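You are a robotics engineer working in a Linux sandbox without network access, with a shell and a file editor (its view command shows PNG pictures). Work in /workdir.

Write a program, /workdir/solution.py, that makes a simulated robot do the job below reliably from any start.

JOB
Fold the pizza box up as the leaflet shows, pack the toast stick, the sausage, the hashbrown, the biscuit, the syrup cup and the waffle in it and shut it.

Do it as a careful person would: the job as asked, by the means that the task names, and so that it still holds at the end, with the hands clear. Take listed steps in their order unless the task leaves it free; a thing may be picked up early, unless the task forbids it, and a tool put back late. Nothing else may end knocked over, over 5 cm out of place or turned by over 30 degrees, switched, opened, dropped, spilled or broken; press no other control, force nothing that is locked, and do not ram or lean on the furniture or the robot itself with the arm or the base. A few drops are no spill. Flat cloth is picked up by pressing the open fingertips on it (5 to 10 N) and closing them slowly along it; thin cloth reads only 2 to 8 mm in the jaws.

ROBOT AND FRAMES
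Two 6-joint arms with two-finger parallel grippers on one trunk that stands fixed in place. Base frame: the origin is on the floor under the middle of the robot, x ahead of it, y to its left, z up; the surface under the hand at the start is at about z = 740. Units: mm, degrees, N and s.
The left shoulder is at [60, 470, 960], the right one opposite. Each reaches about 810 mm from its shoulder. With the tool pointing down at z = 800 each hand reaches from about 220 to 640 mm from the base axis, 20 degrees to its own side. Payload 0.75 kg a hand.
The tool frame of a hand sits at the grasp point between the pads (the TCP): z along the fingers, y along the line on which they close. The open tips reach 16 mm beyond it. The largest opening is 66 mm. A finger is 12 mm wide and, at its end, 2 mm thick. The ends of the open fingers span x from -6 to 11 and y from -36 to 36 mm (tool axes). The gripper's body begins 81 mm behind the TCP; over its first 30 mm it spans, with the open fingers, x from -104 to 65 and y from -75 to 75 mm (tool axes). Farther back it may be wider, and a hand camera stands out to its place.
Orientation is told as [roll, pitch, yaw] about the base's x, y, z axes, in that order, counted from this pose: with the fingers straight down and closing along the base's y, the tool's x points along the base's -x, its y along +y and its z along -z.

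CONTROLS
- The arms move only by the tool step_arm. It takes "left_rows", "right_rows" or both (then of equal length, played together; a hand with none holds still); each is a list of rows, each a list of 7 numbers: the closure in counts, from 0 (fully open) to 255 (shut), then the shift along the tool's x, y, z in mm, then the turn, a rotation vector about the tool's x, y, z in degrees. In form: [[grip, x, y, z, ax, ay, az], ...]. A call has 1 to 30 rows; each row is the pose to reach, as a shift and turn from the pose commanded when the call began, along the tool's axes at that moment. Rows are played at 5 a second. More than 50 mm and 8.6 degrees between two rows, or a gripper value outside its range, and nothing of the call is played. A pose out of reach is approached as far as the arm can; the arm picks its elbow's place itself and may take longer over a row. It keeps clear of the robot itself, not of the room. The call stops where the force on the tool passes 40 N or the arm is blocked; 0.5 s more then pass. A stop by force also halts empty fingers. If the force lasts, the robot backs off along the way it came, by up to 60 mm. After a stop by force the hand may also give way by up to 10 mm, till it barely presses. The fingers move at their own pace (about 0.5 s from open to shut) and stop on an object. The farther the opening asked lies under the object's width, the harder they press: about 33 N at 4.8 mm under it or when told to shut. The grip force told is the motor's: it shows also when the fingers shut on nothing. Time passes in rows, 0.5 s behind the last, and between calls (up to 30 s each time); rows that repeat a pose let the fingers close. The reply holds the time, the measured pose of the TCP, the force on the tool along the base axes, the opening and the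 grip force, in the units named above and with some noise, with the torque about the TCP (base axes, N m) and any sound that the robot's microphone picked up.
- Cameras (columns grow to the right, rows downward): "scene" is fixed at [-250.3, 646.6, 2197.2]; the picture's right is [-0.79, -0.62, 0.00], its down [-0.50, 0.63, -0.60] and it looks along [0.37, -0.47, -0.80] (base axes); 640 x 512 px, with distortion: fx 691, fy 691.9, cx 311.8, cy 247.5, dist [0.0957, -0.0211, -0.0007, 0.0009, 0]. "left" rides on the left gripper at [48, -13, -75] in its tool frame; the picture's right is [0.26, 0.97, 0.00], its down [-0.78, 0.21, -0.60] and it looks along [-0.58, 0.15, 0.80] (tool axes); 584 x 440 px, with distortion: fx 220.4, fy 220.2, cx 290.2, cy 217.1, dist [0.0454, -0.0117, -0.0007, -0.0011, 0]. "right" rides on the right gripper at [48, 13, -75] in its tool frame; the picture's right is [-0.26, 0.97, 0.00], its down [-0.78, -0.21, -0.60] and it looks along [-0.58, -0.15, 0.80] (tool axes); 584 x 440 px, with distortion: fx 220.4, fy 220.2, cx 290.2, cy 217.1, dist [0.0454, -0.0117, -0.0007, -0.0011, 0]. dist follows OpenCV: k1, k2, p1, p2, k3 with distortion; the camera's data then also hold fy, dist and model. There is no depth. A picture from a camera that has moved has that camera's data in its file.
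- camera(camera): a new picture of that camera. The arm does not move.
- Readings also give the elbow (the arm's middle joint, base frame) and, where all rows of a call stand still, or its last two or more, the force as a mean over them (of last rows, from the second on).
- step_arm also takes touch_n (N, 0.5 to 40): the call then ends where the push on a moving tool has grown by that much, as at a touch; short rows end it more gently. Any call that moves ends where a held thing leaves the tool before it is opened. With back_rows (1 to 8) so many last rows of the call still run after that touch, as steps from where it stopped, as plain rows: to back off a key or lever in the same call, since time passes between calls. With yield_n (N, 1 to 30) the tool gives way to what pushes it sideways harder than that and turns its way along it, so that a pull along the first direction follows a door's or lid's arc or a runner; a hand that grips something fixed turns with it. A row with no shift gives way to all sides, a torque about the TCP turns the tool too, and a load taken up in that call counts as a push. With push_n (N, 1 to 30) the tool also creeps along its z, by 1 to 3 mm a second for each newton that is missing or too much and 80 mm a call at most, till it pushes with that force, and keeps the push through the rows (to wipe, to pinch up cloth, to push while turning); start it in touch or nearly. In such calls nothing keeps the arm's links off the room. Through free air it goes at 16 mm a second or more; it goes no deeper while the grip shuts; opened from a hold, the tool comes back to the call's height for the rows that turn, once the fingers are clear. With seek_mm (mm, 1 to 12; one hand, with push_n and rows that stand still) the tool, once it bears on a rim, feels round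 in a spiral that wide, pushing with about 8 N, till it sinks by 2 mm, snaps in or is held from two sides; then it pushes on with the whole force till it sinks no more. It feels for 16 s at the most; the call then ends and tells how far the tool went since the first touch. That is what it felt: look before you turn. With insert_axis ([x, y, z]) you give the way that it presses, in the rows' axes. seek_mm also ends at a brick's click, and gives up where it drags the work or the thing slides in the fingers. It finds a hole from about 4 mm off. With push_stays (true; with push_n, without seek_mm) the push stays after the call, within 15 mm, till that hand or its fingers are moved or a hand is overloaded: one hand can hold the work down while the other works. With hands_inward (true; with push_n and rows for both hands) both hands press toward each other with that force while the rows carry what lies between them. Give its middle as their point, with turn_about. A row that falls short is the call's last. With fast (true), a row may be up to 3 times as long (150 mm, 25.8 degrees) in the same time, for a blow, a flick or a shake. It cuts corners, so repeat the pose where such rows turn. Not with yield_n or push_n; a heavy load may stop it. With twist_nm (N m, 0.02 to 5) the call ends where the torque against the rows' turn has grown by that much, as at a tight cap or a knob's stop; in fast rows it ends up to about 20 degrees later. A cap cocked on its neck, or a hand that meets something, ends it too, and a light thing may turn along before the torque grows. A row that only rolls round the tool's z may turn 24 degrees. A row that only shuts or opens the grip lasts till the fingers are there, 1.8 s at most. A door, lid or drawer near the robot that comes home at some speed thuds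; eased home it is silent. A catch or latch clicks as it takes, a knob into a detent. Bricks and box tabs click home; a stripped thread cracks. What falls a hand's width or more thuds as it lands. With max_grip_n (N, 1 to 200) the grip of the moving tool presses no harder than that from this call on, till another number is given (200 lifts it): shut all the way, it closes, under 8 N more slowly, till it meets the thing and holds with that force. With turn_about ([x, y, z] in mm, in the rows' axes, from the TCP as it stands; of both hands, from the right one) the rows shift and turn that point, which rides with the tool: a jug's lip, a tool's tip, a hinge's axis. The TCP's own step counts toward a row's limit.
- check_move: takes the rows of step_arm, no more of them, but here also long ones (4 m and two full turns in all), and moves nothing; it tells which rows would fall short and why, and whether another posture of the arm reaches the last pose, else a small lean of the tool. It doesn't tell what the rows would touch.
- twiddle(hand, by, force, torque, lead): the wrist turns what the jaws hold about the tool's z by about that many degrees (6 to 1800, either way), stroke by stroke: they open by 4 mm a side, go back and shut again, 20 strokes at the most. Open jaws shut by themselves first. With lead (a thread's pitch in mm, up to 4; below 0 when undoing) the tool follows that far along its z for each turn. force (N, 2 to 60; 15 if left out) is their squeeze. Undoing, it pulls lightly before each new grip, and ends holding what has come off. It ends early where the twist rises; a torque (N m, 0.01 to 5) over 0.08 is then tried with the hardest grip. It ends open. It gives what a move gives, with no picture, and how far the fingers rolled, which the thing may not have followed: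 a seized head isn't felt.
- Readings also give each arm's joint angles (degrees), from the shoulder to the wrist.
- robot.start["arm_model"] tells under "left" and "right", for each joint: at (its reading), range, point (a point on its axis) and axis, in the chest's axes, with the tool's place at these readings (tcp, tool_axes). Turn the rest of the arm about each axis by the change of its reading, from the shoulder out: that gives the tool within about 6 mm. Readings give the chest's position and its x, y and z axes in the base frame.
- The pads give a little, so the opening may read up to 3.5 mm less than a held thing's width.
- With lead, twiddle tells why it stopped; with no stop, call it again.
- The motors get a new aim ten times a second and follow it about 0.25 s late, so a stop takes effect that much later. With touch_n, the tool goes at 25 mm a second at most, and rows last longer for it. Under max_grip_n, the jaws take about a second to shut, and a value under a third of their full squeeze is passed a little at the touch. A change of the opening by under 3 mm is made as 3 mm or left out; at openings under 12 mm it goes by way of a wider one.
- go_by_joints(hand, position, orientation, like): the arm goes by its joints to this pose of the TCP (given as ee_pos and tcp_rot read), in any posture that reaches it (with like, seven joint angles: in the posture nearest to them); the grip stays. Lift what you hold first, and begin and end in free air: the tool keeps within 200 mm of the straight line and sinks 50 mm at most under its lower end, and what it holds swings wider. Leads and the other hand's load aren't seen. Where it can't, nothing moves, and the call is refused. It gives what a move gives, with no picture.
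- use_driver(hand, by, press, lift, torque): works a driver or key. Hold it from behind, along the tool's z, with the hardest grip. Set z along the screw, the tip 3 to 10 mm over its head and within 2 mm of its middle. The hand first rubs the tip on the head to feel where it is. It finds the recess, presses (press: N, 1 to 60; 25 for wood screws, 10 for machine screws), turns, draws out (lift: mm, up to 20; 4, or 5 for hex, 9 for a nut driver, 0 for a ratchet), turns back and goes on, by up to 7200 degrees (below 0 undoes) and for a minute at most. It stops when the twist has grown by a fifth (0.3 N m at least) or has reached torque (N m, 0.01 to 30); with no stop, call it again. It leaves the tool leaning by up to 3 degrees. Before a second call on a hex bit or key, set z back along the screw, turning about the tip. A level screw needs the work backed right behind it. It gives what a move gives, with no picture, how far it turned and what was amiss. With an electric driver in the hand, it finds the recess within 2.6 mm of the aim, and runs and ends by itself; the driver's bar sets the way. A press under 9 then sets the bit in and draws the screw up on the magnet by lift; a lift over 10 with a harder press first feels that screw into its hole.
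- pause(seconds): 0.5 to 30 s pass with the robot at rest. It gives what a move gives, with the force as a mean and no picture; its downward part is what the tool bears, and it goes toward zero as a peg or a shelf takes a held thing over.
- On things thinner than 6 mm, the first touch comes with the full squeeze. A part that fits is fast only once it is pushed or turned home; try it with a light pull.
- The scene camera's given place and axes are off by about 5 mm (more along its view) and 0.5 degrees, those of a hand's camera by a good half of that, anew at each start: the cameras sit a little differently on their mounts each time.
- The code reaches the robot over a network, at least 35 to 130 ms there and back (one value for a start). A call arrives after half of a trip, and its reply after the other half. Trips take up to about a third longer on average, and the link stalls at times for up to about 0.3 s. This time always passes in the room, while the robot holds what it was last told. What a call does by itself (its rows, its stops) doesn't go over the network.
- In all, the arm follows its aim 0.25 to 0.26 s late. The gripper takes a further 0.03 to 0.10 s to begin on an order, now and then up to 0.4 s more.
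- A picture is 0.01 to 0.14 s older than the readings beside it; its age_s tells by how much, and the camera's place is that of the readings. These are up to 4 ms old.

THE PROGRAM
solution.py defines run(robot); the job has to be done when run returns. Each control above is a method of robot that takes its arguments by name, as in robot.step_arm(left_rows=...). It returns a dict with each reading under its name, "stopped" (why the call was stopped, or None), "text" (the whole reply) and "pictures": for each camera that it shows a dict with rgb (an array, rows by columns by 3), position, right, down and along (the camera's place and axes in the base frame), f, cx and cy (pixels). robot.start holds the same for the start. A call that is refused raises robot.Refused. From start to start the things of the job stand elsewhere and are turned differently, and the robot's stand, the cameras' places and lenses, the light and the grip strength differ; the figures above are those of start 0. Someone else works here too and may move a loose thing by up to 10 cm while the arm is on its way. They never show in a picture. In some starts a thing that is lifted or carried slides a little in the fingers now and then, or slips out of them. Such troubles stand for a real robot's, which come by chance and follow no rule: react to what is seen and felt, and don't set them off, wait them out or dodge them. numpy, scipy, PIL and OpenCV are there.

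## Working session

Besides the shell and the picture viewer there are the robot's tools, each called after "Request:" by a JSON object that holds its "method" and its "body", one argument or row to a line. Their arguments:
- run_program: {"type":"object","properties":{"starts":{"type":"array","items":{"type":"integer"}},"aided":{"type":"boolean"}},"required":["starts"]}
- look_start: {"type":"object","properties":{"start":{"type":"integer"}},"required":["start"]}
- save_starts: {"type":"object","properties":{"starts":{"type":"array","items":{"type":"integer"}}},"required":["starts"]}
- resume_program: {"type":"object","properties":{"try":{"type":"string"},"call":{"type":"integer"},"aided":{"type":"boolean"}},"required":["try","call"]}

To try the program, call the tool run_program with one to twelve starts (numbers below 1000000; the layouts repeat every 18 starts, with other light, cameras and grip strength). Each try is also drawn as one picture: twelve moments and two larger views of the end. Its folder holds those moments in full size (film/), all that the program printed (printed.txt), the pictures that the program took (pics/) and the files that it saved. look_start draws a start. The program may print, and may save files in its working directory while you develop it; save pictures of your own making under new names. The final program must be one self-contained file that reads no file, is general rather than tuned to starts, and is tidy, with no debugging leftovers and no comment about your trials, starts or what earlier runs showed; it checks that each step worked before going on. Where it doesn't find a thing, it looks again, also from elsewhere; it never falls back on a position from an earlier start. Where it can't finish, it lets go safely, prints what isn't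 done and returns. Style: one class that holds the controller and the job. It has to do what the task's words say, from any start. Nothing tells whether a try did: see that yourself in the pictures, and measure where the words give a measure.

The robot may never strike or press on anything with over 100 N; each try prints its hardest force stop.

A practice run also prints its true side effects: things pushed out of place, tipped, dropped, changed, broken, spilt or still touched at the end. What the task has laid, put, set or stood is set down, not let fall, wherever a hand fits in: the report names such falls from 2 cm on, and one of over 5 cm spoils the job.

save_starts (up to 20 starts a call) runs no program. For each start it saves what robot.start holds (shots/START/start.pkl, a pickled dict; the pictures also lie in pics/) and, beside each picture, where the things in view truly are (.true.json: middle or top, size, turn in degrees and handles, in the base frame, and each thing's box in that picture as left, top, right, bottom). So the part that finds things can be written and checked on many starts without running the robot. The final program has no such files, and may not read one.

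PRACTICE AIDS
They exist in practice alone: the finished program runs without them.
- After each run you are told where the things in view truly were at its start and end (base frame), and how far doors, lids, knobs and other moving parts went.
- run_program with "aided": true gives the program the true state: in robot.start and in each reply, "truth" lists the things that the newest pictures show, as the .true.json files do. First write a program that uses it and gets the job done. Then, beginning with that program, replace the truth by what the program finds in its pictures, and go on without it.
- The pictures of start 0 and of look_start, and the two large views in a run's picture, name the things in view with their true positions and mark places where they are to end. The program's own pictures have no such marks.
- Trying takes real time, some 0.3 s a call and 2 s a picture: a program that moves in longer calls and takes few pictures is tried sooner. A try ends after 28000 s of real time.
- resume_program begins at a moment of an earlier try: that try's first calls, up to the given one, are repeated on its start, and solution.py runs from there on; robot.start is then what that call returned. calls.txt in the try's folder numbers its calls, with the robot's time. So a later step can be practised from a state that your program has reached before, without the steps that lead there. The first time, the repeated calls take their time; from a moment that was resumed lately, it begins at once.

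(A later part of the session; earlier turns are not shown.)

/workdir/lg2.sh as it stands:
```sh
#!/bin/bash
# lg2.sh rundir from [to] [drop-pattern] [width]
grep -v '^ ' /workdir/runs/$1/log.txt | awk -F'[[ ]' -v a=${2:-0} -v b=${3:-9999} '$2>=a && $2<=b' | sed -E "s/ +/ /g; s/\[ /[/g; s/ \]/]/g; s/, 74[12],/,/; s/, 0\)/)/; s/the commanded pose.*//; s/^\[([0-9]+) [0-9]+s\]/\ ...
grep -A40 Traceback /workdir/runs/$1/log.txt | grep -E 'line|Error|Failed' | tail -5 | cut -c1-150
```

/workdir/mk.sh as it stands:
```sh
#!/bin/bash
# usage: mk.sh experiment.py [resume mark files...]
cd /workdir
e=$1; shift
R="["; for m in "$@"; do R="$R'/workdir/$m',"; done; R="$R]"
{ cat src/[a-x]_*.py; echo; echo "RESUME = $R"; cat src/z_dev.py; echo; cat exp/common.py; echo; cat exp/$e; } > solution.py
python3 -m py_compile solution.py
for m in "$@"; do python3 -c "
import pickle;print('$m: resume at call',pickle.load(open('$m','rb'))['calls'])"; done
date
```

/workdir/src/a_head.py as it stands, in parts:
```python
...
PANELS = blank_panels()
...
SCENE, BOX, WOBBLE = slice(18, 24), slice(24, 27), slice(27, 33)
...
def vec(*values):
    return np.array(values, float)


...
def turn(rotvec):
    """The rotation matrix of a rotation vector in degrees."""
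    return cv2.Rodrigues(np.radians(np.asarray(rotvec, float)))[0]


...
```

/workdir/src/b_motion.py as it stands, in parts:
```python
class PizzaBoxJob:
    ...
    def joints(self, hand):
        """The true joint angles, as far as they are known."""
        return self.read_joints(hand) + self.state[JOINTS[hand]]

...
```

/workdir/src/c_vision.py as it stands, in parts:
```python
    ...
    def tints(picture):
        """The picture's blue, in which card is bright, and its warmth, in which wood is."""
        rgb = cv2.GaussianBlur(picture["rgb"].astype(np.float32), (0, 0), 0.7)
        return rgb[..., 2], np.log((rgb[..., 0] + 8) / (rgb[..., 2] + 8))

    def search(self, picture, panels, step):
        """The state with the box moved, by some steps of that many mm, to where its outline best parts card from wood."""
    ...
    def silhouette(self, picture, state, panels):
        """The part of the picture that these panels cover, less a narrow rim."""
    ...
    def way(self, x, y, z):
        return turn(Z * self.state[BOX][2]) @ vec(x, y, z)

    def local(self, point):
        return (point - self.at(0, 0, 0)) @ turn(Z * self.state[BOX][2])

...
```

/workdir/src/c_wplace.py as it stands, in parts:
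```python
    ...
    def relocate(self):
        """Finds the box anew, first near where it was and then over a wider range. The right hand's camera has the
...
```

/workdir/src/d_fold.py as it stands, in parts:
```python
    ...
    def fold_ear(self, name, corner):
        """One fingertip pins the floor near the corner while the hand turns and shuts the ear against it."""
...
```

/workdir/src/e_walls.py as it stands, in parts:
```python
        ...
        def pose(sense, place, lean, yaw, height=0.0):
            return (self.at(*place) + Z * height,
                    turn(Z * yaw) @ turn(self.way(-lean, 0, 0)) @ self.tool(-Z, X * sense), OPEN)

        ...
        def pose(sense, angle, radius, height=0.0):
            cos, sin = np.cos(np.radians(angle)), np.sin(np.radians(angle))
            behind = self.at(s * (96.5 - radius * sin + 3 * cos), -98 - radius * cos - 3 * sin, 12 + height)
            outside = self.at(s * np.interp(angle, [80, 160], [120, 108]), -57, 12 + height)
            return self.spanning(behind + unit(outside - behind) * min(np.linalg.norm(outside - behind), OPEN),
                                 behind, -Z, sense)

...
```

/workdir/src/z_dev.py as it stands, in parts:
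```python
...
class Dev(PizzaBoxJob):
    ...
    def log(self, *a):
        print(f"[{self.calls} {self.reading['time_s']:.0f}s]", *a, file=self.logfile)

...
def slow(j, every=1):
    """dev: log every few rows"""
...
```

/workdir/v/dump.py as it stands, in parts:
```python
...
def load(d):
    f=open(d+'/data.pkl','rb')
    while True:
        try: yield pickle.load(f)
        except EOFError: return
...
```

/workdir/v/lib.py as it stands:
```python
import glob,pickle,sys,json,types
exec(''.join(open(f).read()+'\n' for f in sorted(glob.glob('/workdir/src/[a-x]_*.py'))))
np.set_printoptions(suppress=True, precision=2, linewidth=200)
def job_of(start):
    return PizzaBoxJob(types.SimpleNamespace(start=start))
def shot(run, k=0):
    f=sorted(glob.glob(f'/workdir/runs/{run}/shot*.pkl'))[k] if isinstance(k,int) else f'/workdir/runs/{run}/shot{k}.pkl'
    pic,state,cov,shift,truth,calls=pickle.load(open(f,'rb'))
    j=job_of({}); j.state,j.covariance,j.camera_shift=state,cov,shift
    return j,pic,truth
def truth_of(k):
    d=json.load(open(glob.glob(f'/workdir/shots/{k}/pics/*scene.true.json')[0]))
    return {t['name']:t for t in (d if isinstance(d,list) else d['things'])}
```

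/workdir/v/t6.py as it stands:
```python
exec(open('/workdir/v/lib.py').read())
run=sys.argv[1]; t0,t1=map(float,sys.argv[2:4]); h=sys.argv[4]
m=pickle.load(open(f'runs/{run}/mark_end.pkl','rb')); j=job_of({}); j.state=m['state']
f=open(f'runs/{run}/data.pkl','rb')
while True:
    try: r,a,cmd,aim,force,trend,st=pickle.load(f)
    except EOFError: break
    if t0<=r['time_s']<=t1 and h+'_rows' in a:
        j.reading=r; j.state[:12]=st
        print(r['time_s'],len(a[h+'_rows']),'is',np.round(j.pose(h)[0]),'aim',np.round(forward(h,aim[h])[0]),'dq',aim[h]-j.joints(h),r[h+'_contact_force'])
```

```bash
cd /workdir; for s in 198 199 200 202 203 204 205 206 207 209 211 214; do echo "$s $(grep -E 'RETRY|MARK' runs/074_start$s/log.txt | sed -E 's/^\[([0-9]+) [0-9]+s\] //; s/ call [0-9]+//; s/MARK //; s/RETRY fold_easiest the /!/; s/ isn.t folded in//; s/near/N/; s/far/F/; s/.front.ear/FE/; s/.back.ear/BE/; s/stage/s/' | cut -c1-50| tr '\n' ' ')"; done; grep -A3 "ear free" runs/074_start198/log.txt | grep look | cut -c1-150 | head -12
```

```text
198 s1 s2 F N s3 !NFE FFE FBE !NFE !NFE NBE !NFE !NFE !NFE !NFE !NFE !NFE end 
199 s1 s2 N F s3 !NFE !FFE !FBE !NFE !FFE !FBE end 
200 s1 s2 N F s3 !NFE !FFE FBE !NFE FFE !NFE !NFE !NFE !NFE !NFE !NBE end 
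202 s1 s2 N F s3 !NFE !FFE FBE !NFE FFE !NFE NBE !NFE !NFE !NFE !NFE !NFE !NFE end 
203 s1 s2 !arm stopped short: stopped in row 15 (right hand) N F s3 !NFE !NBE FFE FBE !NFE !NBE !NFE !NBE !NFE !NBE end 
204 s1 s2 F N s3 !NFE !FFE FBE !NFE FFE NBE !NFE !NFE !NFE !NFE !NFE !NFE end 
205 s1 s2 F N s3 !NFE !NBE FFE FBE !NFE NBE !NFE !NFE !NFE !NFE !NFE !NFE end 
206 s1 s2 F N s3 !NFE FFE !FBE !NFE FBE !NFE !NBE !NBE !NFE !NFE !NBE end 
207 s1 s2 !arm stopped short: stopped in row 15 (right hand) N F s3 !NFE FFE FBE !NFE !NFE !NBE !NBE !NFE !NFE end 
209 s1 s2 N F s3 !NFE NBE FFE FBE !NFE !NFE !NFE !NFE !NFE !NFE end 
211 s1 s2 N F s3 !NFE NBE FFE !FBE !NFE FBE !NFE !NFE !NFE !NFE !NFE !NFE end 
214 s1 s2 N F s3 !NFE FFE FBE !NFE !NFE !NBE !NBE !NBE !NFE end 
[133 292s] look right 124/0 d [ 3.3 -2.8 -0.3] near=93~3/74 NFE=82~15/86
[137 299s] look right 121/0 d [ 3.2 -3.2 -0.2] near=93~3/74 NFE=82~15/86
[149 338s] look right 98/0 d [ 2.8 -2.2 -0.2] far=82~3/74 FFE=70~5/79 near=93~3/74 NFE=82~15/85
[159 363s] look right 119/0 d [ 2.4 -3.1 -0.4] far=80~2/73 FFE=70~3/79 FBE=66~3/74 near=93~3/74 NFE=82~15/85
[171 403s] look right 111/0 d [ 2.1 -3.2  0. ] far=79~2/73 FFE=70~3/78 FBE=66~3/73 near=93~4/74 NFE=82~22/86
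[175 410s] look right 121/0 d [ 2.2 -3.3 -0.1] far=79~1/73 FFE=71~2/78 FBE=67~2/73 near=93~4/74 NFE=82~22/86
[190 454s] look right 118/0 d [ 2.2 -2.8 -0.4] far=78~1/73 FFE=72~2/78 FBE=67~2/73 near=93~5/74 NFE=82~26/86
[194 461s] look right 116/0 d [ 2.3 -2.7 -0.4] far=78~1/73 FFE=72~2/78 FBE=67~2/73 near=93~5/74 NFE=82~26/86
[212 503s] look right 139/0 d [ 2.5 -2.5  0. ] far=77~1/73 FFE=73~2/78 FBE=67~2/73 near=93~6/79 NFE=82~26/85 NBE=62~6/73
[224 544s] look right 135/0 d [ 2.8 -1.9 -0.1] far=78~1/73 FFE=73~2/78 FBE=67~2/72 near=93~6/77 NFE=82~31/86 NBE=62~6/72
[228 551s] look right 142/0 d [ 2.8 -2.1 -0.2] far=78~1/73 FFE=73~2/78 FBE=67~2/72 near=93~6/77 NFE=82~31/86 NBE=62~6/72
[242 594s] look right 135/0 d [ 2.9 -2.2 -0.1] far=78~1/73 FFE=73~2/78 FBE=67~2/72 near=93~7/77 NFE=82~34/86 NBE=62~6/72
```

```bash
cd /workdir && for s in 203 207; do n=$(grep -m1 "stopped short" runs/074_start$s/log.txt | sed -E 's/^\[([0-9]+).*/\1/'); ./lg2.sh 074_start$s $((n-12)) $((n+1)) NONE 190; echo; done; cat runs/074_start*/log.txt | grep " look " | grep -oE "[NF][FB]E=-?[0-9]+~[0-9]+/[0-9]+" | awk -F'[=~/]' '($2<55&&$4>60)||($2>55&&$4<45)' | sort | uniq -c | sort -rn | head; echo; cat runs/074_start*/log.txt | grep "ear over" | grep -oE " w [0-9.]+ gf [0-9.]+" | awk '{print int($2), int($4/5)*5}' | sort | uniq -c
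```

```text
47 leant err [-2.3 -0.6 -0.5] w 7.2 gf 5.5 F [-4.2 -2.1 12.8] (427,-226,7) NFE=-1 near=135 NBE=-1
51 look right 113/0 d [-0.7 -5.7 -0.7] near=73~1/73
51 crease near 65 1 0 46.0 73
57 NOTE ['stopped in row 15 (right hand): the force on the tool passed its limit at 44 N (the readings are from after the stop); 
59 RETRY fold_easiest the arm stopped short: stopped in row 15 (right hand): the force on the tool passed its limit at 44 N (the readings are from after the stop); 

49 NOTE ['stopped in row 7 (right hand): the held thing left the tool; 
51 leant err [-4. 1.2 -2.5] w 7.0 gf 3.4 F [-2.1 -1.6 13.6] (434,-325,-24) NFE=-1 near=135 NBE=-1
55 look right 94/0 d [1.7 -1.9 0.1] near=73~1/73
55 crease near 65 1 0 46.0 73
59 NOTE ['stopped in row 15 (right hand): the force on the tool passed its limit at 42 N (the readings are from after the stop); 
61 RETRY fold_easiest the arm stopped short: stopped in row 15 (right hand): the force on the tool passed its limit at 42 N (the readings are from after the stop); 

      5 NFE=13~2/66
      5 NFE=-1~2/77
      4 NBE=37~2/76
      4 NBE=32~2/74
      2 NBE=40~3/78
      2 NBE=40~3/73
      2 NBE=39~2/70
      2 NBE=39~2/69
      2 NBE=36~3/76
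      2 NBE=36~2/78

      1 11 0
      9 3 0
      1 3 20
     61 4 0
      1 4 25
      1 4 30
     44 5 0
      1 5 5
      3 6 0
      1 6 10
      4 6 5
```

```bash
cd /workdir && for s in 198 199 200 202 203 204 205 206 207 209 211 214; do echo "$s $(awk '/MARK stage3/{print $2; exit} / crease /{printf "%s:%s ", substr($4,1,1), $NF} / place /{printf "p "}' runs/074_start$s/log.txt) | $(awk '/MARK stage3/{exit} / look /' runs/074_start$s/log.txt | grep -oE "(near|far)=[0-9]+~[0-9]+/[0-9]+" | awk -F'[=~/]' '($2-$4>5||$4-$2>5)' | tr '\n' ' ' | cut -c1-110)"; done
```

```text
198 p f:0 f:12 f:30 f:73 f:84 p p n:0 n:15 n:35 n:69 n:93 252s] | near=93~1/84 
199 p n:0 n:15 n:32 n:69 n:101 p f:0 f:19 f:37 f:72 f:110 241s] | near=101~2/86 near=101~2/86 near=101~2/85 near=101~2/85 near=101~2/85 far=110~1/82 near=101~2/85 
200 p n:0 n:14 n:33 n:71 n:98 p p f:0 f:7 f:23 f:38 f:11 f:26 f:72 f:80 310s] | near=98~1/88 near=98~2/88 near=98~2/88 near=98~2/87 near=98~2/87 near=98~2/87 near=98~2/87 near=98~2/87 near=9
202 p p n:0 n:11 n:29 n:69 n:83 p f:0 f:16 f:31 f:69 f:85 236s] | 
203 p n:0 n:19 n:38 n:73 p p n:102 p f:0 f:13 f:29 f:68 f:82 239s] | near=101~1/79 near=101~2/79 near=102~2/79 near=102~2/79 near=102~2/79 near=102~2/79 near=102~2/79 near=102~2/7
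204 p f:0 f:10 f:27 f:69 f:86 p p n:0 n:15 n:30 n:68 n:93 236s] | near=93~1/83 
205 p f:0 f:11 f:28 f:69 f:86 p p n:0 n:15 n:32 n:70 n:90 256s] | 
206 p f:0 f:14 f:31 f:70 f:86 p p n:0 n:14 n:32 n:70 n:102 246s] | near=102~1/88 
207 p n:0 n:15 n:32 n:73 p n:80 p f:0 f:8 f:23 f:35 f:69 f:84 250s] | near=66~15/80 
209 p n:0 n:20 n:40 n:70 n:88 p p f:0 f:15 f:31 f:69 f:85 236s] | 
211 p n:0 n:20 n:38 n:71 n:86 p p f:0 f:18 f:35 f:73 f:86 246s] | 
214 p p n:0 n:13 n:30 n:71 n:94 p f:0 f:12 f:27 f:67 f:83 247s] | near=94~1/84 near=94~2/84 near=94~2/84 near=94~2/83 near=94~2/83 near=94~2/83 
```

```bash
cd /workdir && grep -E "look.*(far=110|near=101)" runs/074_start199/log.txt | cut -c1-100 | sed -n '1p;6p'; grep -E "look.*near=102" runs/074_start206/log.txt | head -1| cut -c1-100; grep -l "NFE=13~2" runs/074_*/log.txt;  grep -h -m1 "NFE=13~2" runs/074_*/log.txt | cut -c1-150; ./lg2.sh 074_start203 51 57 NONE 150 | cut -c1-150; python3 v/t6.py 074_start203 100 140 right | tail -8
```

```text
[61 128s] look right 114/0 d [-8.5  1.4 -0.4] near=101~2/86 NFE=0~0/-6 NBE=0~0/-6
[116 241s] look right 91/1 d [ 7.5 -7.9  0.1] far=110~1/82 near=101~2/85 NBE=0~0/-6
[111 246s] look right 75/0 d [-2.8 -4.5 -0.3] FFE=0~0/-5 near=102~1/88 NFE=0~0/-10 NBE=0~0/-11
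runs/074_start200/log.txt
[168 370s] look scene 42/0 d [44.1 26.4  7.6] NFE=13~2/nan
51 look right 113/0 d [-0.7 -5.7 -0.7] near=73~1/73
51 crease near 65 1 0 46.0 73
57 NOTE ['stopped in row 15 (right hand): the force on the tool passed its limit at 44 N (the readings are from after the stop); 
112.5 17 is [ 450. -310.  949.] aim [ 450. -309.  950.] dq [ 0.07 -0.21  0.08  0.08 -0.08  0.17] [0.4, 0.1, -0.9]
118.8 17 is [ 348. -269.  770.] aim [ 348. -267.  768.] dq [ 0.24  0.37 -0.17  0.1  -0.15  0.04] [-0.9, -0.2, 0.2]
120.6 4 is [ 349. -268.  770.] aim [ 348. -267.  768.] dq [ 0.26  0.38 -0.04 -0.03 -0.24  0.26] [-0.3, -1.0, -0.1]
124.1 15 is [ 353. -159.  771.] aim [ 353. -159.  769.] dq [ 0.03  0.32 -0.14  0.17 -0.03  0.04] [-1.6, -1.7, 0.2]
125.9 4 is [ 354. -159.  771.] aim [ 353. -159.  769.] dq [ 0.04  0.32 -0.14  0.17  0.27 -0.04] [-0.5, -1.4, 0.0]
130.0 18 is [ 397. -270.  950.] aim [ 397. -269.  950.] dq [-0.05  0.12 -0.1   0.08  0.08  0.37] [2.6, 1.8, -0.3]
135.7 17 is [ 389. -147.  802.] aim [ 388. -148.  802.] dq [ 0.06 -0.21  0.41 -0.09 -0.24  0.38] [0.7, 1.4, -0.1]
139.6 11 is [ 525. -281.  803.] aim [ 527. -279.  802.] dq [ 0.09  0.31 -0.48  0.04  0.05  0.26] [0.3, 0.2, 0.1]
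```

```bash
cd /workdir && python3 -c "
import cv2,numpy as np
f=['runs/074_start199/ov_0061_look.png','runs/074_start199/ov_0116_look.png','runs/074_start206/ov_0111_look.png','runs/074_start200/ov_0168_look.png']
ims=[cv2.resize(cv2.imread(p),(800,603),interpolation=cv2.INTER_AREA) for p in f]
cv2.imwrite('v/a.png',np.vstack([np.hstack(ims[:2]),np.hstack(ims[2:])]))"; python3 v/t6.py 074_start203 85 108 right | cut -c1-130; ./lg2.sh 074_start200 158 168 NONE 150
```

```text
87.0 9 is [ 314. -179.  744.] aim [ 315. -179.  743.] dq [-0.09  0.3  -0.28 -0.04  0.22 -0.05] [0.9, 0.9, 10.1]
88.4 4 is [ 313. -180.  755.] aim [ 314. -179.  754.] dq [-0.06  0.22 -0.26  0.01 -0.07 -0.04] [1.1, 1.1, -0.8]
90.2 6 is [ 341. -178.  804.] aim [ 339. -176.  802.] dq [ 0.31  0.45 -0.19  0.01 -0.    0.36] [-0.6, -1.1, 1.1]
93.7 7 is [ 341. -176.  747.] aim [ 339. -175.  747.] dq [ 0.13 -0.09  0.12  0.07  0.05  0.03] [0.8, 0.4, -1.1]
94.8 3 is [ 338. -176.  746.] aim [ 339. -175.  747.] dq [-0.12 -0.1  -0.09  0.1  -0.   -0.23] [0.6, 0.7, -0.6]
96.0 3 is [ 339. -176.  747.] aim [ 339. -175.  747.] dq [-0.01  0.08 -0.16  0.07  0.17 -0.1 ] [1.7, 2.4, -1.4]
97.7 6 is [ 339. -176.  743.] aim [ 339. -175.  742.] dq [ 0.    0.19 -0.15  0.03 -0.09 -0.03] [-2.1, -2.6, 9.2]
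98.9 3 is [ 339. -176.  743.] aim [ 339. -175.  742.] dq [-0.03  0.14 -0.08  0.15 -0.18 -0.06] [-1.0, -0.3, 15.2]
102.6 15 is [ 358. -174.  758.] aim [ 365. -173.  745.] dq [-0.34  1.92 -0.85 -0.18 -1.86 -0.29] [-2.5, -2.4, 9.6]
106.6 7 is [ 350. -174.  763.] aim [ 350. -175.  764.] dq [-0.15 -0.2   0.06  0.16  0.08 -0.13] [0.3, 1.3, -1.5]
159 NOTE ['stopped in row 5 (right hand): the held thing left the tool; 
161 ear over err [3.5 0.8 -0.1] w 4.3 gf 0.1 F [2.6 3.1 11.] (343,-308,-47) near=83 NFE=119 top=1 NBE=21 far=80 FFE=-1
163 ear free err [-5.2 -6.9 -1.3] w 65.9 gf 1.1 F [-6. -9.5 23.5] (340,-309,-45) near=82 NFE=67 top=1 NBE=22 far=80 FFE=-1
166 look right 13/52 d [36.6 25.5 19.1] near=98~4/83 NFE=82~15/66 NBE=0~0/11
168 look scene 42/0 d [44.1 26.4 7.6] NFE=13~2/nan
168 RETRY fold_easiest the near front ear isn't folded in
```

View /workdir/v/a.png

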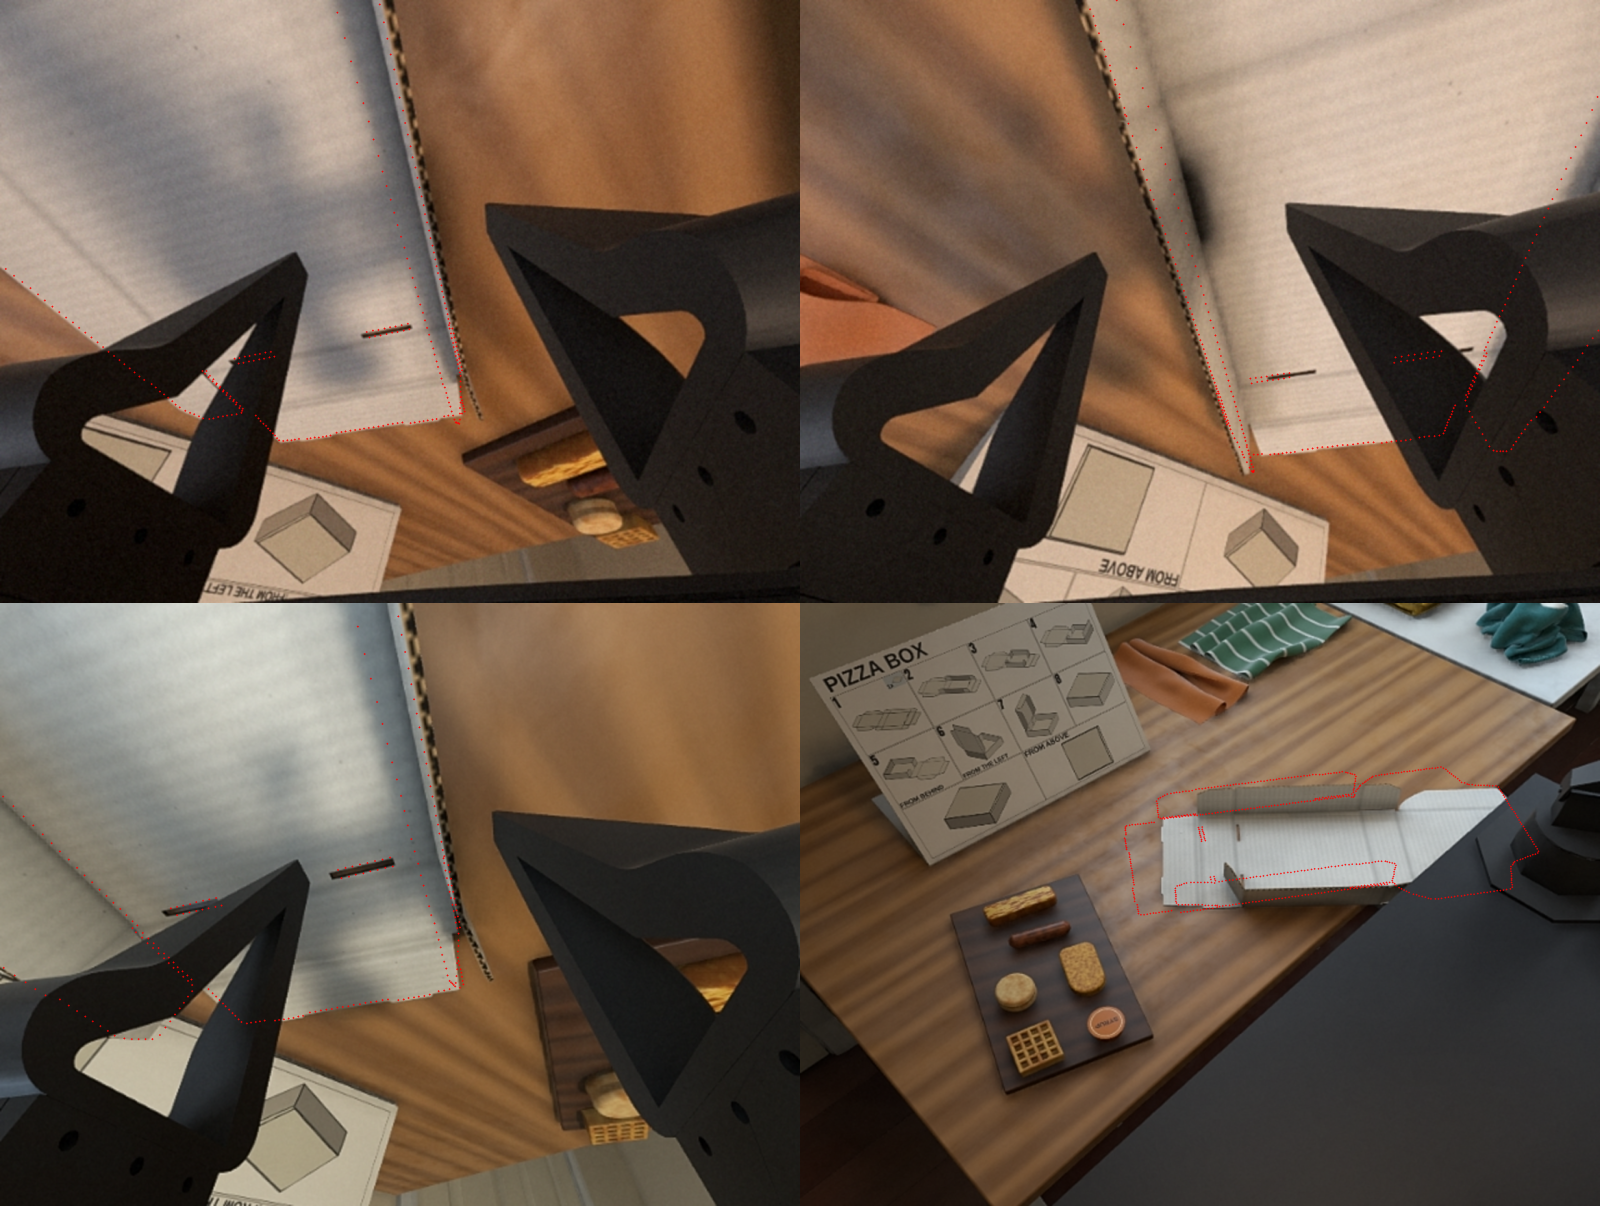

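```bash
cd /workdir && grep -h swept runs/074_*/log.txt | sed -E 's/ +/ /g; s/.*swept ([0-9]+) inset ([0-9.]+) ([0-9.]+).* w ([0-9.]+) gf ([0-9.]+) F (\[[^]]*\]).*\) (.*)/\2 \3 w\4 g\5 \6 \7/; s/ ?(top|inner|front|[NF][FB]E)=-?[0-9]+//g; s/ ?(near|far)=[5-9][0-9]\b//' | paste - - | cut -c1-130; for s in 199 200; do awk '/MARK stage3/{f=1} f' runs/074_start$s/log.txt | grep -E "place|ear over|ear free" | head -9 | sed -E 's/ +/ /g; s/ tip.*box//' | cut -c1-120; done
```

```text
44.3 33.4 w17.3 g12.4 [ 5.4 1.5 22.3] far=140	40.9 33.9 w20.4 g6.6 [-3.2 -1.9 19.4] near=138
41.3 35.1 w20.8 g6.0 [-3. -3.2 21.4] near=139	44.4 32.6 w19.6 g12.6 [ 4.2 1.5 24.5] far=139
41.7 38.5 w22.0 g7.0 [-4.2 -4.5 22.9] near=142	43.2 31.9 w17.3 g12.2 [ 3.1 -2.4 26.7] far=136
39.8 34.1 w21.0 g5.7 [-3.3 -2.9 20.7] near=138	40.2 36.5 w21.3 g5.0 [ 2.3 1.2 15.8] far=139
38.6 29.8 w19.2 g5.8 [ 2.6 0.7 17.4] far=136	39.5 34.4 w19.9 g6.9 [ 4.2 0.3 16.7] far=139
40.8 31.7 w20.4 g6.7 [-4.2 -2.7 21.5] near=138	41.3 38.6 w20.9 g6.1 [ 1.1 -0.2 19.5] far=139
42.3 38.2 w21.8 g6.6 [-2. -1.5 21. ] near=140	41.5 38.3 w21.0 g7.1 [ 6.6 0.7 16.2] far=140
41.4 36.9 w21.1 g7.2 [-3.6 -1.9 24.4] near=140	40.7 35.7 w20.2 g5.4 [ 4.3 2.2 15.8] far=138
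41.8 39.0 w21.8 g7.2 [-4.7 -3.4 23.5] near=140	40.9 34.8 w20.7 g6.3 [ 1.7 -0.8 20.2] far=139
42.1 39.3 w22.3 g7.1 [-4.1 -3.5 21.9] near=140	45.7 37.0 w17.0 g8.3 [ 1.9 -6.2 32. ] far=143
43.2 36.0 w22.9 g6.1 [-3.3 -0.5 20.1] near=140	39.4 33.7 w20.3 g5.8 [ 4.4 2. 15.7] far=137
[116 241s] place [0. 0. 0.] 0 0 now 0 room 54
[127 263s] ear over (344, -157, 742, -62, 0) NFE=114 near=81 top=1 NBE=27 far=82
[129 281s] ear free (340, -159, 742, -60, 0) NFE=63 near=82 top=1 NBE=32 far=82
[140 307s] place [72. 0. 24.] 20 0 now 247 room 36
[146 325s] place [0. 0. 0.] 0 0 now 0 room 34
[152 342s] ear over (426, -167, 741, -35, 0) NFE=63 near=82 front=1 top=1 far=75 FFE=137
[154 360s] ear free (427, -173, 741, -36, 0) NFE=63 near=82 top=1 far=73 FFE=80
[161 372s] place [0. 0. 0.] 0 0 now 0 room 36
[167 390s] ear over (427, -176, 741, -37, 0) near=82 NBE=14 FBE=137 far=73 FFE=80
[147 310s] place [36. 0. 0.] 26 0 now 47 room 15
[153 324s] place [0. 0. 0.] 0 0 now 0 room 12
[161 342s] ear over (343, -308, 741, -47, 0) near=83 NFE=119 top=1 NBE=21 far=80 FFE=-1
[163 360s] ear free (340, -309, 741, -45, 0) near=82 NFE=67 top=1 NBE=22 far=80 FFE=-1
[172 380s] place [0. 0. 0.] 20 0 now 20 room 0
[182 402s] ear over (352, -308, 742, -42, 0) near=83 NFE=66 top=1 FBE=-1 far=73 FFE=-2
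[184 420s] ear free (353, -314, 742, -44, 0) near=83 NFE=66 top=1 FBE=-1 far=73 FFE=-1
[191 432s] place [60. 36. 24.] 32 0 now 230 room 14
[197 449s] place [0. 0. 0.] 0 0 now 0 room 12
```

```bash
cd /workdir && cat > v/t8.py <<'E'
import re,glob,sys
for f in sorted(glob.glob(f'runs/{sys.argv[1]}_*/log.txt')):
    last=None; out=[]; seen=set(); txt=open(f).read().split('\n')
    import pickle
    shots=sorted(glob.glob(f[:-7]+'shot*.pkl'))
    for l in txt:
        if 'ear over' in l:
            c=int(l[1:].split()[0]); m=re.search(r'box \((-?\d+), (-?\d+), \d+, (-?\d+)',l); e=[k for k,v in re.findall(r'([NF][FB]E)=(-?\d+)',l) if int(v)>100]
            if e and e[0] in seen: continue
            seen|=set(e)
            p=[s for s in shots if int(s[-8:-4])<c-3][-1]; t=pickle.load(open(p,'rb'))[4]['pizza box']
            F=re.search(r'F \[(.*?)\]',l).group(1).split()
            out.append(f"{e[0] if e else '?'}({t['centre'][0]:.0f},{(t['yaw']%360)-180:.0f}):{int(m.group(3))-((t['yaw']%360)-180):+.0f}")
    print(f[14:17],*out)
E
python3 v/t8.py 074
```

```text
198 NFE(418,-36):+0 FFE(412,-35):+1 FBE(415,-35):-1 NBE(426,-17):+1
199 NFE(396,-29):-33 FFE(426,-37):+2 FBE(428,-36):-1
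200 NFE(390,-25):-22 ?(349,-43):+1 FBE(415,-19):-1 FFE(410,-18):+1 NBE(427,-14):+0
202 NFE(417,-18):-11 FFE(406,-29):+1 FBE(408,-29):+0 NBE(429,-28):+0
203 NFE(433,-43):-27 NBE(438,-46):+0 FFE(437,-46):+1 FBE(437,-45):-1
204 NFE(433,-41):-10 FFE(432,-38):+1 FBE(434,-38):-1 NBE(436,-38):+1
205 NFE(430,-42):-15 NBE(434,-45):+0 FFE(431,-45):+0 FBE(431,-46):+0
206 NFE(409,-32):-20 FFE(396,-28):+0 FBE(401,-29):-1 NBE(431,-12):+1
207 NFE(409,-23):-20 FFE(403,-30):+1 FBE(406,-30):+0 NBE(433,-17):+0
209 NFE(478,-55):-20 NBE(477,-50):+1 FFE(474,-50):+1 FBE(475,-49):-1
211 NFE(487,-61):-22 NBE(485,-58):+0 FFE(482,-59):+1 FBE(493,-59):+0
214 NFE(412,-35):-22 FFE(413,-33):+0 FBE(415,-33):-1 NBE(444,-21):+1
```

```bash
cd /workdir && cat > v/t9.py <<'E'
exec(open('/workdir/v/lib.py').read())
run=sys.argv[1]; c0,c1=map(int,sys.argv[2:4]); h='right'
T={int(l.split()[0]):float(l.split()[1]) for l in open(f'runs/{run}/calls.txt') if l[0].isdigit() or l.strip()[:1].isdigit()}
sh=[s for s in sorted(glob.glob(f'runs/{run}/shot*.pkl')) if int(s[-8:-4])<=c0][-1]; tr=pickle.load(open(sh,'rb'))[4]['pizza box']
j=job_of({}); j.state[BOX]=[*tr['centre'][:2],tr['yaw']%360-180]; j.state[BOX][:2]-=j.way(0,3,0)[:2]
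f=open(f'runs/{run}/data.pkl','rb')
while True:
    try: r,a,cmd,aim,force,trend,st=pickle.load(f)
    except EOFError: break
    if T[c0]<r['time_s']<=T[c1]+.05 and h+'_rows' in a:
        j.reading=r; j.state[:12]=st; p,t=j.pose(h); w=r[h+'_width']
        print(r['time_s'],len(a[h+'_rows']),*[np.round(j.local(p+t[:,1]*s*w/2),1) for s in (1,-1)],'F',np.round(vec(*r[h+'_contact_force'])@turn(Z*j.state[BOX][2])),'gf',r[h+'_gripper_force'],'q',np.round(j.joints(h)[3:]))
E
python3 v/t9.py 074_start199 116 127; echo; python3 v/t9.py 074_start199 146 152; grep -m1 -n "ear over" runs/074_start209/log.txt | cut -c1-20;  grep -m1 -n "stage3" runs/074_start209/log.txt
```

```text
246.8 12 [-124.7   99.6   70.4] [-68.4  65.2  67.2] F [-1. -4. -0.] gf 0.0 q [ 3. 69. 26.]
248.1 3 [-119.9   99.3   65.4] [-63.9  64.5  62.4] F [ 0.  2. -0.] gf 0.0 q [ 3. 68. 26.]
249.3 3 [-121.7  100.5   66. ] [-65.8  65.6  62.7] F [ 1.  5. -1.] gf 0.1 q [ 3. 68. 26.]
250.5 3 [-121.6  103.    70.2] [-65.6  68.2  66.6] F [0. 4. 0.] gf 0.1 q [ 3. 68. 26.]
251.7 3 [-122.3   99.4   67.8] [-66.4  64.5  64.6] F [ 0. -2. -1.] gf 0.0 q [ 3. 69. 26.]
253.6 6 [-122.6   99.2   15.2] [-66.6  64.4  11.9] F [-1. -3. -1.] gf 0.0 q [ 3. 62. 26.]
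255.6 7 [-122.2   99.2    7.7] [-66.2  64.4   4.4] F [-1. -1. 12.] gf 0.1 q [ 3. 61. 26.]
259.4 16 [-51.6  80.9   4.9] [-62.2  64.    3.8] F [ 0. -1. 12.] gf 6.1 q [ -2.  57. 116.]
261.7 5 [-53.7  69.5   4.6] [-57.7  66.5   4.3] F [1. 2. 2.] gf 0.6 q [ -3.  56. 137.]

331.0 12 [125.2  98.2  67.1] [71.4 63.8 64.1] F [ 1.  4. -1.] gf 0.0 q [ -2.  76. 128.]
332.8 6 [124.   97.2  11.7] [70.1 62.9  9. ] F [ 0. -0.  0.] gf 0.1 q [ -2.  69. 128.]
334.9 7 [124.3  98.1   5.3] [70.7 64.   2.5] F [ 0.  4. 11.] gf 0.1 q [ -2.  68. 128.]
336.1 3 [124.5  98.2   5.3] [70.8 64.2  2.3] F [ 3.  6. 16.] gf 0.0 q [ -2.  68. 128.]
339.9 16 [58.4 81.4  3.8] [68.3 66.2  2.7] F [-0.  5. 12.] gf 0.1 q [ 3. 64. 37.]
342.1 5 [63.5 68.4  2.7] [67.5 65.2  2.5] F [-1. -3. 14.] gf 1.3 q [ 3. 65. 18.]
60:[128 267s] ear ov
55:[114 236s] MARK stage3 call 114
```

```bash
cd /workdir && cat > exp/e24.py <<'E'
def experiment(j):
    j.relocate()
    bear = j.bear
    def slow_bear(*a, **k):
        slow(j, 2); bear(*a, **k); del j.send
    j.bear = slow_bear
    try: j.fold_ear("near front ear", (-1, 1))
    except Failed as e: j.log(e)
    try: j.fold_ear("far front ear", (1, 1))
    except Failed as e: j.log(e)
E
./mk.sh e24.py runs/074_start202/mark_stage3.pkl; grep -A2 "MARK stage3" runs/074_start202/log.txt | cut -c1-100
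```

```text
runs/074_start202/mark_stage3.pkl: resume at call 110
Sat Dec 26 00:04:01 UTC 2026
[110 236s] MARK stage3 call 110
[110 236s] place [0. 0. 0.] 0 0 now 0 room 31
[116 251s] ear over tip [-72.3  70.6   4.2] err [1.8 3.  1.1] w 5.6 gf 1.0 F [ 1.1  1.8 14.9] box (4
```

```bash
cd /workdir && sed -i '/j.relocate()/d' exp/e24.py && grep -A4 "MARK stage3" runs/074_start214/log.txt | cut -c1-100 && ./mk.sh e24.py runs/074_start214/mark_stage3.pkl
```

```text
[120 247s] MARK stage3 call 120
[120 247s] place [0. 0. 0.] 3 0 now 3 room 20
[128 265s] NOTE ['stopped in row 4 (right hand): the held thing left the tool; the commanded pose is
[131 267s] ear over tip [-72.3  68.3   2.6] err [ 1.8  0.7 -0.5] w 3.8 gf 0.0 F [ 0.7  2.1 11.9] box
[133 285s] ear free tip [-57.6  86.2   3.3] err [-2.8 -5.  -1.3] w 66.1 gf 0.1 F [-1.8 -4.4 19.3] bo
runs/074_start214/mark_stage3.pkl: resume at call 120
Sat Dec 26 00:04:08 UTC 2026
```

Request:
{"method": "resume_program", "body": {
  "try": "074_start214",
  "call": 120,
  "aided": true
}}

```text
start 214: the program crashed; ended at 346 s after 55 calls; force stops 0; side effects: none; picture: runs/075_start214/film.png
truly, at the start (base frame, mm): pizza box middle [391.0, -163.0, 741.0], turned 146.0 degrees; toast stick middle [452.0, 113.0, 762.0], turned 26.0 degrees; pizza box inside top [390.0, -164.0, 743.0], turned 146.0 degrees; sausage middle [419.0, 164.0, 762.0], turned 21.0 degrees; hashbrown middle [355.0, 223.0, 760.0], turned 112.0 degrees; biscuit middle [437.0, 259.0, 764.0], turned 24.0 degrees; syrup cup middle [317.0, 310.0, 763.0], turned 24.0 degrees; waffle middle [402.0, 339.0, 760.0], turned 27.0 degrees; pizza box right side middle [289.0, -94.0, 741.0], turned to 0.0 degrees (shut 90.0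, open 0.0); pizza box right front ear middle [361.0, 12.0, 741.0], turned to -0.0 degrees (shut 90.0, open 0.0); pizza box front wall middle [463.0, -56.0, 741.0], turned to -0.0 degrees (shut 90.0, open 0.0); pizza box wall top middle [480.0, -32.0, 741.0], turned to -0.0 degrees (shut 90.0, open 0.0); pizza box inner wall middle [496.0, -7.0, 741.0], turned to 0.0 degrees (shut 90.0, open 0.0); pizza box right back ear middle [218.0, -199.0, 741.0], turned to 0.0 degrees (shut 90.0, open 0.0); serving board middle [406.0, 218.0, 746.0], turned 24.0 degrees; pizza box back wall middle [319.0, -269.0, 741.0], turned to -0.0 degrees (shut 90.0, open 0.0)
truly, at the end (base frame, mm): pizza box middle [379.0, -209.0, 741.0], turned 136.0 degrees; toast stick middle [452.0, 113.0, 762.0], turned 26.0 degrees; pizza box inside top [378.0, -210.0, 743.0], turned 136.0 degrees; sausage middle [419.0, 164.0, 762.0], turned 21.0 degrees; hashbrown middle [355.0, 223.0, 760.0], turned 112.0 degrees; biscuit middle [437.0, 259.0, 764.0], turned 24.0 degrees; syrup cup middle [317.0, 310.0, 763.0], turned 24.0 degrees; waffle middle [402.0, 339.0, 760.0], turned 27.0 degrees; pizza box right back ear middle [217.0, -230.0, 767.0], turned to -0.2 degrees (shut 90.0, open 0.0); pizza box left back ear middle [366.0, -373.0, 767.0], turned to -1.2 degrees (shut 90.0, open 0.0); pizza box right side middle [306.0, -138.0, 768.0], turned to 78.7 degrees (shut 90.0, open 0.0); pizza box left side middle [454.0, -280.0, 767.0], turned to 75.0 degrees (shut 90.0, open 0.0); pizza box back wall middle [290.0, -301.0, 741.0], turned to -0.0 degrees (shut 90.0, open 0.0); pizza box left front ear middle [505.0, -187.0, 775.0], turned to 81.3 degrees (shut 90.0, open 0.0); pizza box right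 front ear middle [400.0, -80.0, 773.0], turned to 71.9 degrees (shut 90.0, open 0.0); pizza box lid middle [205.0, -390.0, 741.0], turned to -0.0 degrees (shut 90.0, open 0.0)
truly, parts that move: pizza box right side turns from 90 (shut) to 0 (open) degrees: 0 at the start, 0 to 140.7 on the way, 78.7 at the end; pizza box right front ear turns from 90 (shut) to 0 (open) degrees: -0 at the start, -12.6 to 135.1 on the way, 71.9 at the end; pizza box front wall turns from 90 (shut) to 0 (open) degrees: -0 at the start, -1.4 to 0.3 on the way, 0.1 at the end; pizza box wall top turns from 90 (shut) to 0 (open) degrees: -0 at the start, -0 to 1.2 on the way, 0.9 at the end; pizza box inner wall turns from 90 (shut) to 0 (open) degrees: 0 at the start, 0 to 0 on the way, -0 at the end; pizza box right back ear turns from 90 (shut) to 0 (open) degrees: 0 at the start, -12.6 to 0.2 on the way, -0.2 at the end; pizza box back wall turns from 90 (shut) to 0 (open) degrees: -0 at the start, -0 to 0.3 on the way, -0 at the end; pizza box lid flap turns from 90 (shut) to 0 (open) degrees: 0 at the start, 0 to 0 on the way, 0 at the end
Traceback (most recent call last):
  File "solution.py", line 2151, in run
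    job.mark("end")
    ~~~~~~~~^^^^^^^
  File "solution.py", line 2075, in mark
    pickle.dump(d, open(f"mark_{name}.pkl", "wb"))
    ~~~~~~~~~~~^^^^^^^^^^^^^^^^^^^^^^^^^^^^^^^^^^^
AttributeError: Can't get local object 'experiment.<locals>.slow_bear'
```

```bash
cd /workdir; sed -E 's/ +/ /g; s/\[ /[/g; s/^\[([0-9]+) [0-9]+s\]/\1/; s/ cmd [0-9.]+//; s/ (NBE|FBE)=-?[0-9]+//g' runs/075_start214/log.txt | grep -E "row|look" | grep -v NOTE | cut -c1-165 | head -26; python3 -c "
import pickle
t=pickle.load(open('runs/074_start214/mark_stage3.pkl','rb'));print(t['state'][24:27],t['truth']['pizza box']['centre'],t['truth']['pizza box']['yaw'])"
```

```text
127 row [-75.3 66.1 2.7] [-123.3 111. 5.9] w 65.8 gf 0.1 F [-1.2 -5.7 22.2] [412.0, -186.0, 741.0] 0 near=83 far=83 FFE=-1
128 row [-75. 65.8 2.5] [-109.9 116. 5.2] w 61.2 gf 0.0 F [-0.6 -3.8 21.1] [412.0, -186.0, 741.0] 0 near=91 NFE=8 far=83 FFE=-1
129 row [-74.5 65.5 3.4] [-98.7 118.2 6.1] w 58.0 gf 1.1 F [-0. 5.5 11.3] [412.0, -186.0, 742.0] 0 near=102 NFE=14 front=-1 top=1 far=83 FFE=-1
130 row [-78.6 64.4 2.7] [-90.9 116.8 5.1] w 53.9 gf 2.5 F [-0.8 3.4 10.4] [393.0, -192.0, 742.0] 0 near=96 NFE=18 top=1 far=83 FFE=-1
131 row [-78.1 65.9 2.5] [-74. 105.6 4.6] w 40.0 gf 0.1 F [1. 8.4 10.2] [389.0, -194.0, 741.0] 0 near=91 NFE=63 top=1 far=83 FFE=-1
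132 row [-77.7 64.8 2.8] [-68. 92.4 4.3] w 29.3 gf 0.5 F [0.9 1.4 11.3] [388.0, -195.0, 741.0] 0 near=86 NFE=91 top=1 far=83 FFE=-1
133 row [-77.1 65.8 2.6] [-67.6 80.7 3.5] w 17.7 gf 0.2 F [0.6 5.6 9.4] [389.0, -194.0, 741.0] 0 near=81 NFE=118 top=1 far=83 FFE=-1
134 row [-77.1 65.7 2.6] [-67.6 80.6 3.5] w 17.7 gf 0.1 F [0.3 2.4 13.5] [389.0, -194.0, 741.0] 0 near=81 NFE=118 top=1 far=83 FFE=-1
135 row [-76.5 65.9 2.9] [-70.5 71.8 3.3] w 8.4 gf 2.5 F [0.4 6.1 11.3] [389.0, -194.0, 741.0] 0 near=78 NFE=135 top=1 far=83 FFE=-1
138 row [-74.5 66.1 2.6] [-71.3 68.6 2.8] w 4.1 gf 0.1 F [0.2 8. 9.2] [384.0, -196.0, 741.0] 0 near=79 NFE=125 top=1 far=83 FFE=-1
139 row [-74.6 65.8 2.6] [-71.4 68.3 2.8] w 4.1 gf 0.0 F [0.9 1.9 13.3] [384.0, -196.0, 741.0] 0 near=79 NFE=125 top=1 far=83 FFE=-1
141 row [-77.8 62. 2.4] [-56.2 83.4 3.6] w 30.4 gf 2.0 F [-1. -9.6 24.6] [380.0, -197.0, 741.0] 0 near=79 NFE=94 top=1 far=83 FFE=-1
142 row [-79.5 60.7 2.4] [-43. 101.6 4.2] w 54.8 gf 2.0 F [-1.8 -9.7 23.4] [379.0, -197.0, 741.0] 0 near=79 NFE=72 top=1 far=83 FFE=-1
143 row [-80.4 60.1 2.3] [-37.8 110.6 4.2] w 66.1 gf 0.9 F [-3. -10.6 24.4] [378.0, -197.0, 741.0] 0 near=79 NFE=72 top=1 far=83 FFE=-1
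144 row [-80.4 60.2 2.4] [-38. 110.8 4.3] w 66.1 gf 0.0 F [-0.7 -4.5 17.7] [378.0, -197.0, 741.0] 0 near=79 NFE=72 top=1 far=83 FFE=-1
147 look right 120/0 d [-4.8 4.6 -0.1] near=94~4/79 NFE=82~15/72
155 row [75.3 66. 2.5] [123.3 111.3 5.9] w 66.1 gf 0.2 F [-0.5 -4.9 21. ] [378.0, -197.0, 741.0] 0 near=79 NFE=72 top=1 far=83 FFE=-1
156 row [75.4 66.4 2.5] [109.9 116.9 5.3] w 61.2 gf 0.0 F [-0.2 -4.4 20.6] [378.0, -197.0, 741.0] 0 near=79 NFE=72 top=1 far=84 FFE=6
157 row [75.4 66.5 2.8] [96.6 118.8 5.7] w 56.5 gf 0.0 F [1. 6. 10.2] [378.0, -197.0, 741.0] 0 near=79 NFE=72 top=1 far=90 FFE=22
158 row [75. 66.6 2.7] [82.9 118.1 5.5] w 52.2 gf 0.0 F [1.2 5.8 10.6] [378.0, -197.0, 741.0] 0 near=79 NFE=72 top=1 far=87 FFE=49
159 row [74.7 67.1 3. ] [70.7 107.8 5.3] w 40.9 gf 0.1 F [0.9 8. 10.6] [379.0, -197.0, 741.0] 0 near=79 NFE=72 top=1 far=82 FFE=77
160 row [74.2 68.1 3. ] [64.6 94.8 4.5] w 28.4 gf 0.0 F [-0.3 6.8 10.4] [379.0, -197.0, 741.0] 0 near=79 NFE=72 top=1 far=78 FFE=98
161 row [73.7 68.6 2.8] [64.7 82.8 3.7] w 16.8 gf 0.1 F [-0.2 7.6 8.5] [380.0, -196.0, 741.0] 0 near=79 NFE=72 top=1 far=75 FFE=116
162 row [73.8 68.5 2.7] [64.6 82.9 3.6] w 17.1 gf 0.0 F [0.9 4. 12. ] [380.0, -196.0, 741.0] 0 near=79 NFE=72 top=1 far=75 FFE=116
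163 row [73.1 68.3 3.2] [66.9 74.4 3.6] w 8.7 gf 0.0 F [0.5 8.6 10.8] [380.0, -196.0, 741.0] 0 near=79 NFE=72 top=1 far=74 FFE=130
166 row [72.7 66.2 2.8] [70.9 67.8 2.9] w 2.3 gf 22.1 F [0.5 4.1 11.7] [379.0, -203.0, 742.0] 0 near=79 NFE=72 top=1 far=75 FFE=136
[ 406.05438583 -183.59068554  -35.49813744] [412.0, -186.0, 741.0] 145.0
```

```bash
cd /workdir && cat > v/t10.py <<'E'
exec(open('/workdir/v/lib.py').read())
for d in sorted(glob.glob('runs/074_*')):
    out=[]
    for k in (0,2):
        j,pic,truth=shot(d[5:],k); t=truth['pizza box']
        j.state[BOX]=[*t['centre'][:2],t['yaw']-180]
        b,w=j.tints(pic); m=j.silhouette(pic,j.state,PANELS)>0
        ring=(cv2.dilate(np.uint8(m),np.ones((41,41)))>0)&~(cv2.dilate(np.uint8(m),np.ones((21,21)))>0)
        r=pic['rgb'][...,0]
        out+=[pic['name'][0],'card',np.percentile(w[m&(b>55)],[10,50,90]),'wood',np.percentile(w[ring&(r>50)&(w>0.3)],[10,50,90])]
    print(d[-3:],*out)
j,pic,truth=shot('074_start200','0168'); b,w=j.tints(pic); print(w[185:215:6,270:290:5],b[185:215:12,270:290:5])
E
python3 v/t10.py
```

```text
198 s card [0.02 0.04 0.08] wood [0.45 0.62 0.76] r card [-0.04  0.01  0.05] wood [0.35 0.63 0.79]
199 s card [0.13 0.15 0.19] wood [0.69 0.75 0.86] r card [0.06 0.18 0.21] wood [0.57 0.72 0.93]
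200 s card [-0.04 -0.02  0.02] wood [0.36 0.47 0.53] r card [0.   0.06 0.09] wood [0.42 0.71 0.82]
202 s card [0.1  0.15 0.27] wood [0.52 0.7  0.94] r card [-0.09  0.01  0.15] wood [0.34 0.57 0.98]
203 s card [0.18 0.22 0.27] wood [0.69 0.83 0.92] r card [0.12 0.19 0.25] wood [0.64 0.88 1.01]
204 s card [0.04 0.07 0.11] wood [0.46 0.64 0.72] r card [-0.06  0.01  0.05] wood [0.35 0.67 0.77]
205 s card [0.08 0.11 0.16] wood [0.54 0.71 0.83] r card [-0.01  0.11  0.18] wood [0.44 0.73 0.95]
206 s card [0.04 0.11 0.21] wood [0.57 0.7  0.89] r card [-0.14 -0.05  0.1 ] wood [0.45 0.59 0.84]
207 s card [0.15 0.21 0.29] wood [0.49 0.89 0.99] r card [0.18 0.21 0.28] wood [0.38 0.86 0.98]
209 s card [0.07 0.08 0.12] wood [0.59 0.67 0.76] r card [0.05 0.14 0.17] wood [0.52 0.72 0.96]
211 s card [0.12 0.16 0.21] wood [0.56 0.77 0.89] r card [0.02 0.08 0.14] wood [0.57 0.68 0.88]
214 s card [-0.04 -0.02  0.  ] wood [0.51 0.59 0.71] r card [0.15 0.16 0.18] wood [0.52 0.68 0.88]
[[0.29 0.31 0.32 0.31]
 [0.27 0.3  0.35 0.32]
 [0.24 0.31 0.41 0.33]
 [0.23 0.26 0.36 0.33]
 [0.24 0.27 0.29 0.26]] [[114.35 111.01 102.21 100.12]
 [105.65  95.05  79.49  95.56]
 [115.48 116.01 115.21 113.63]]
```

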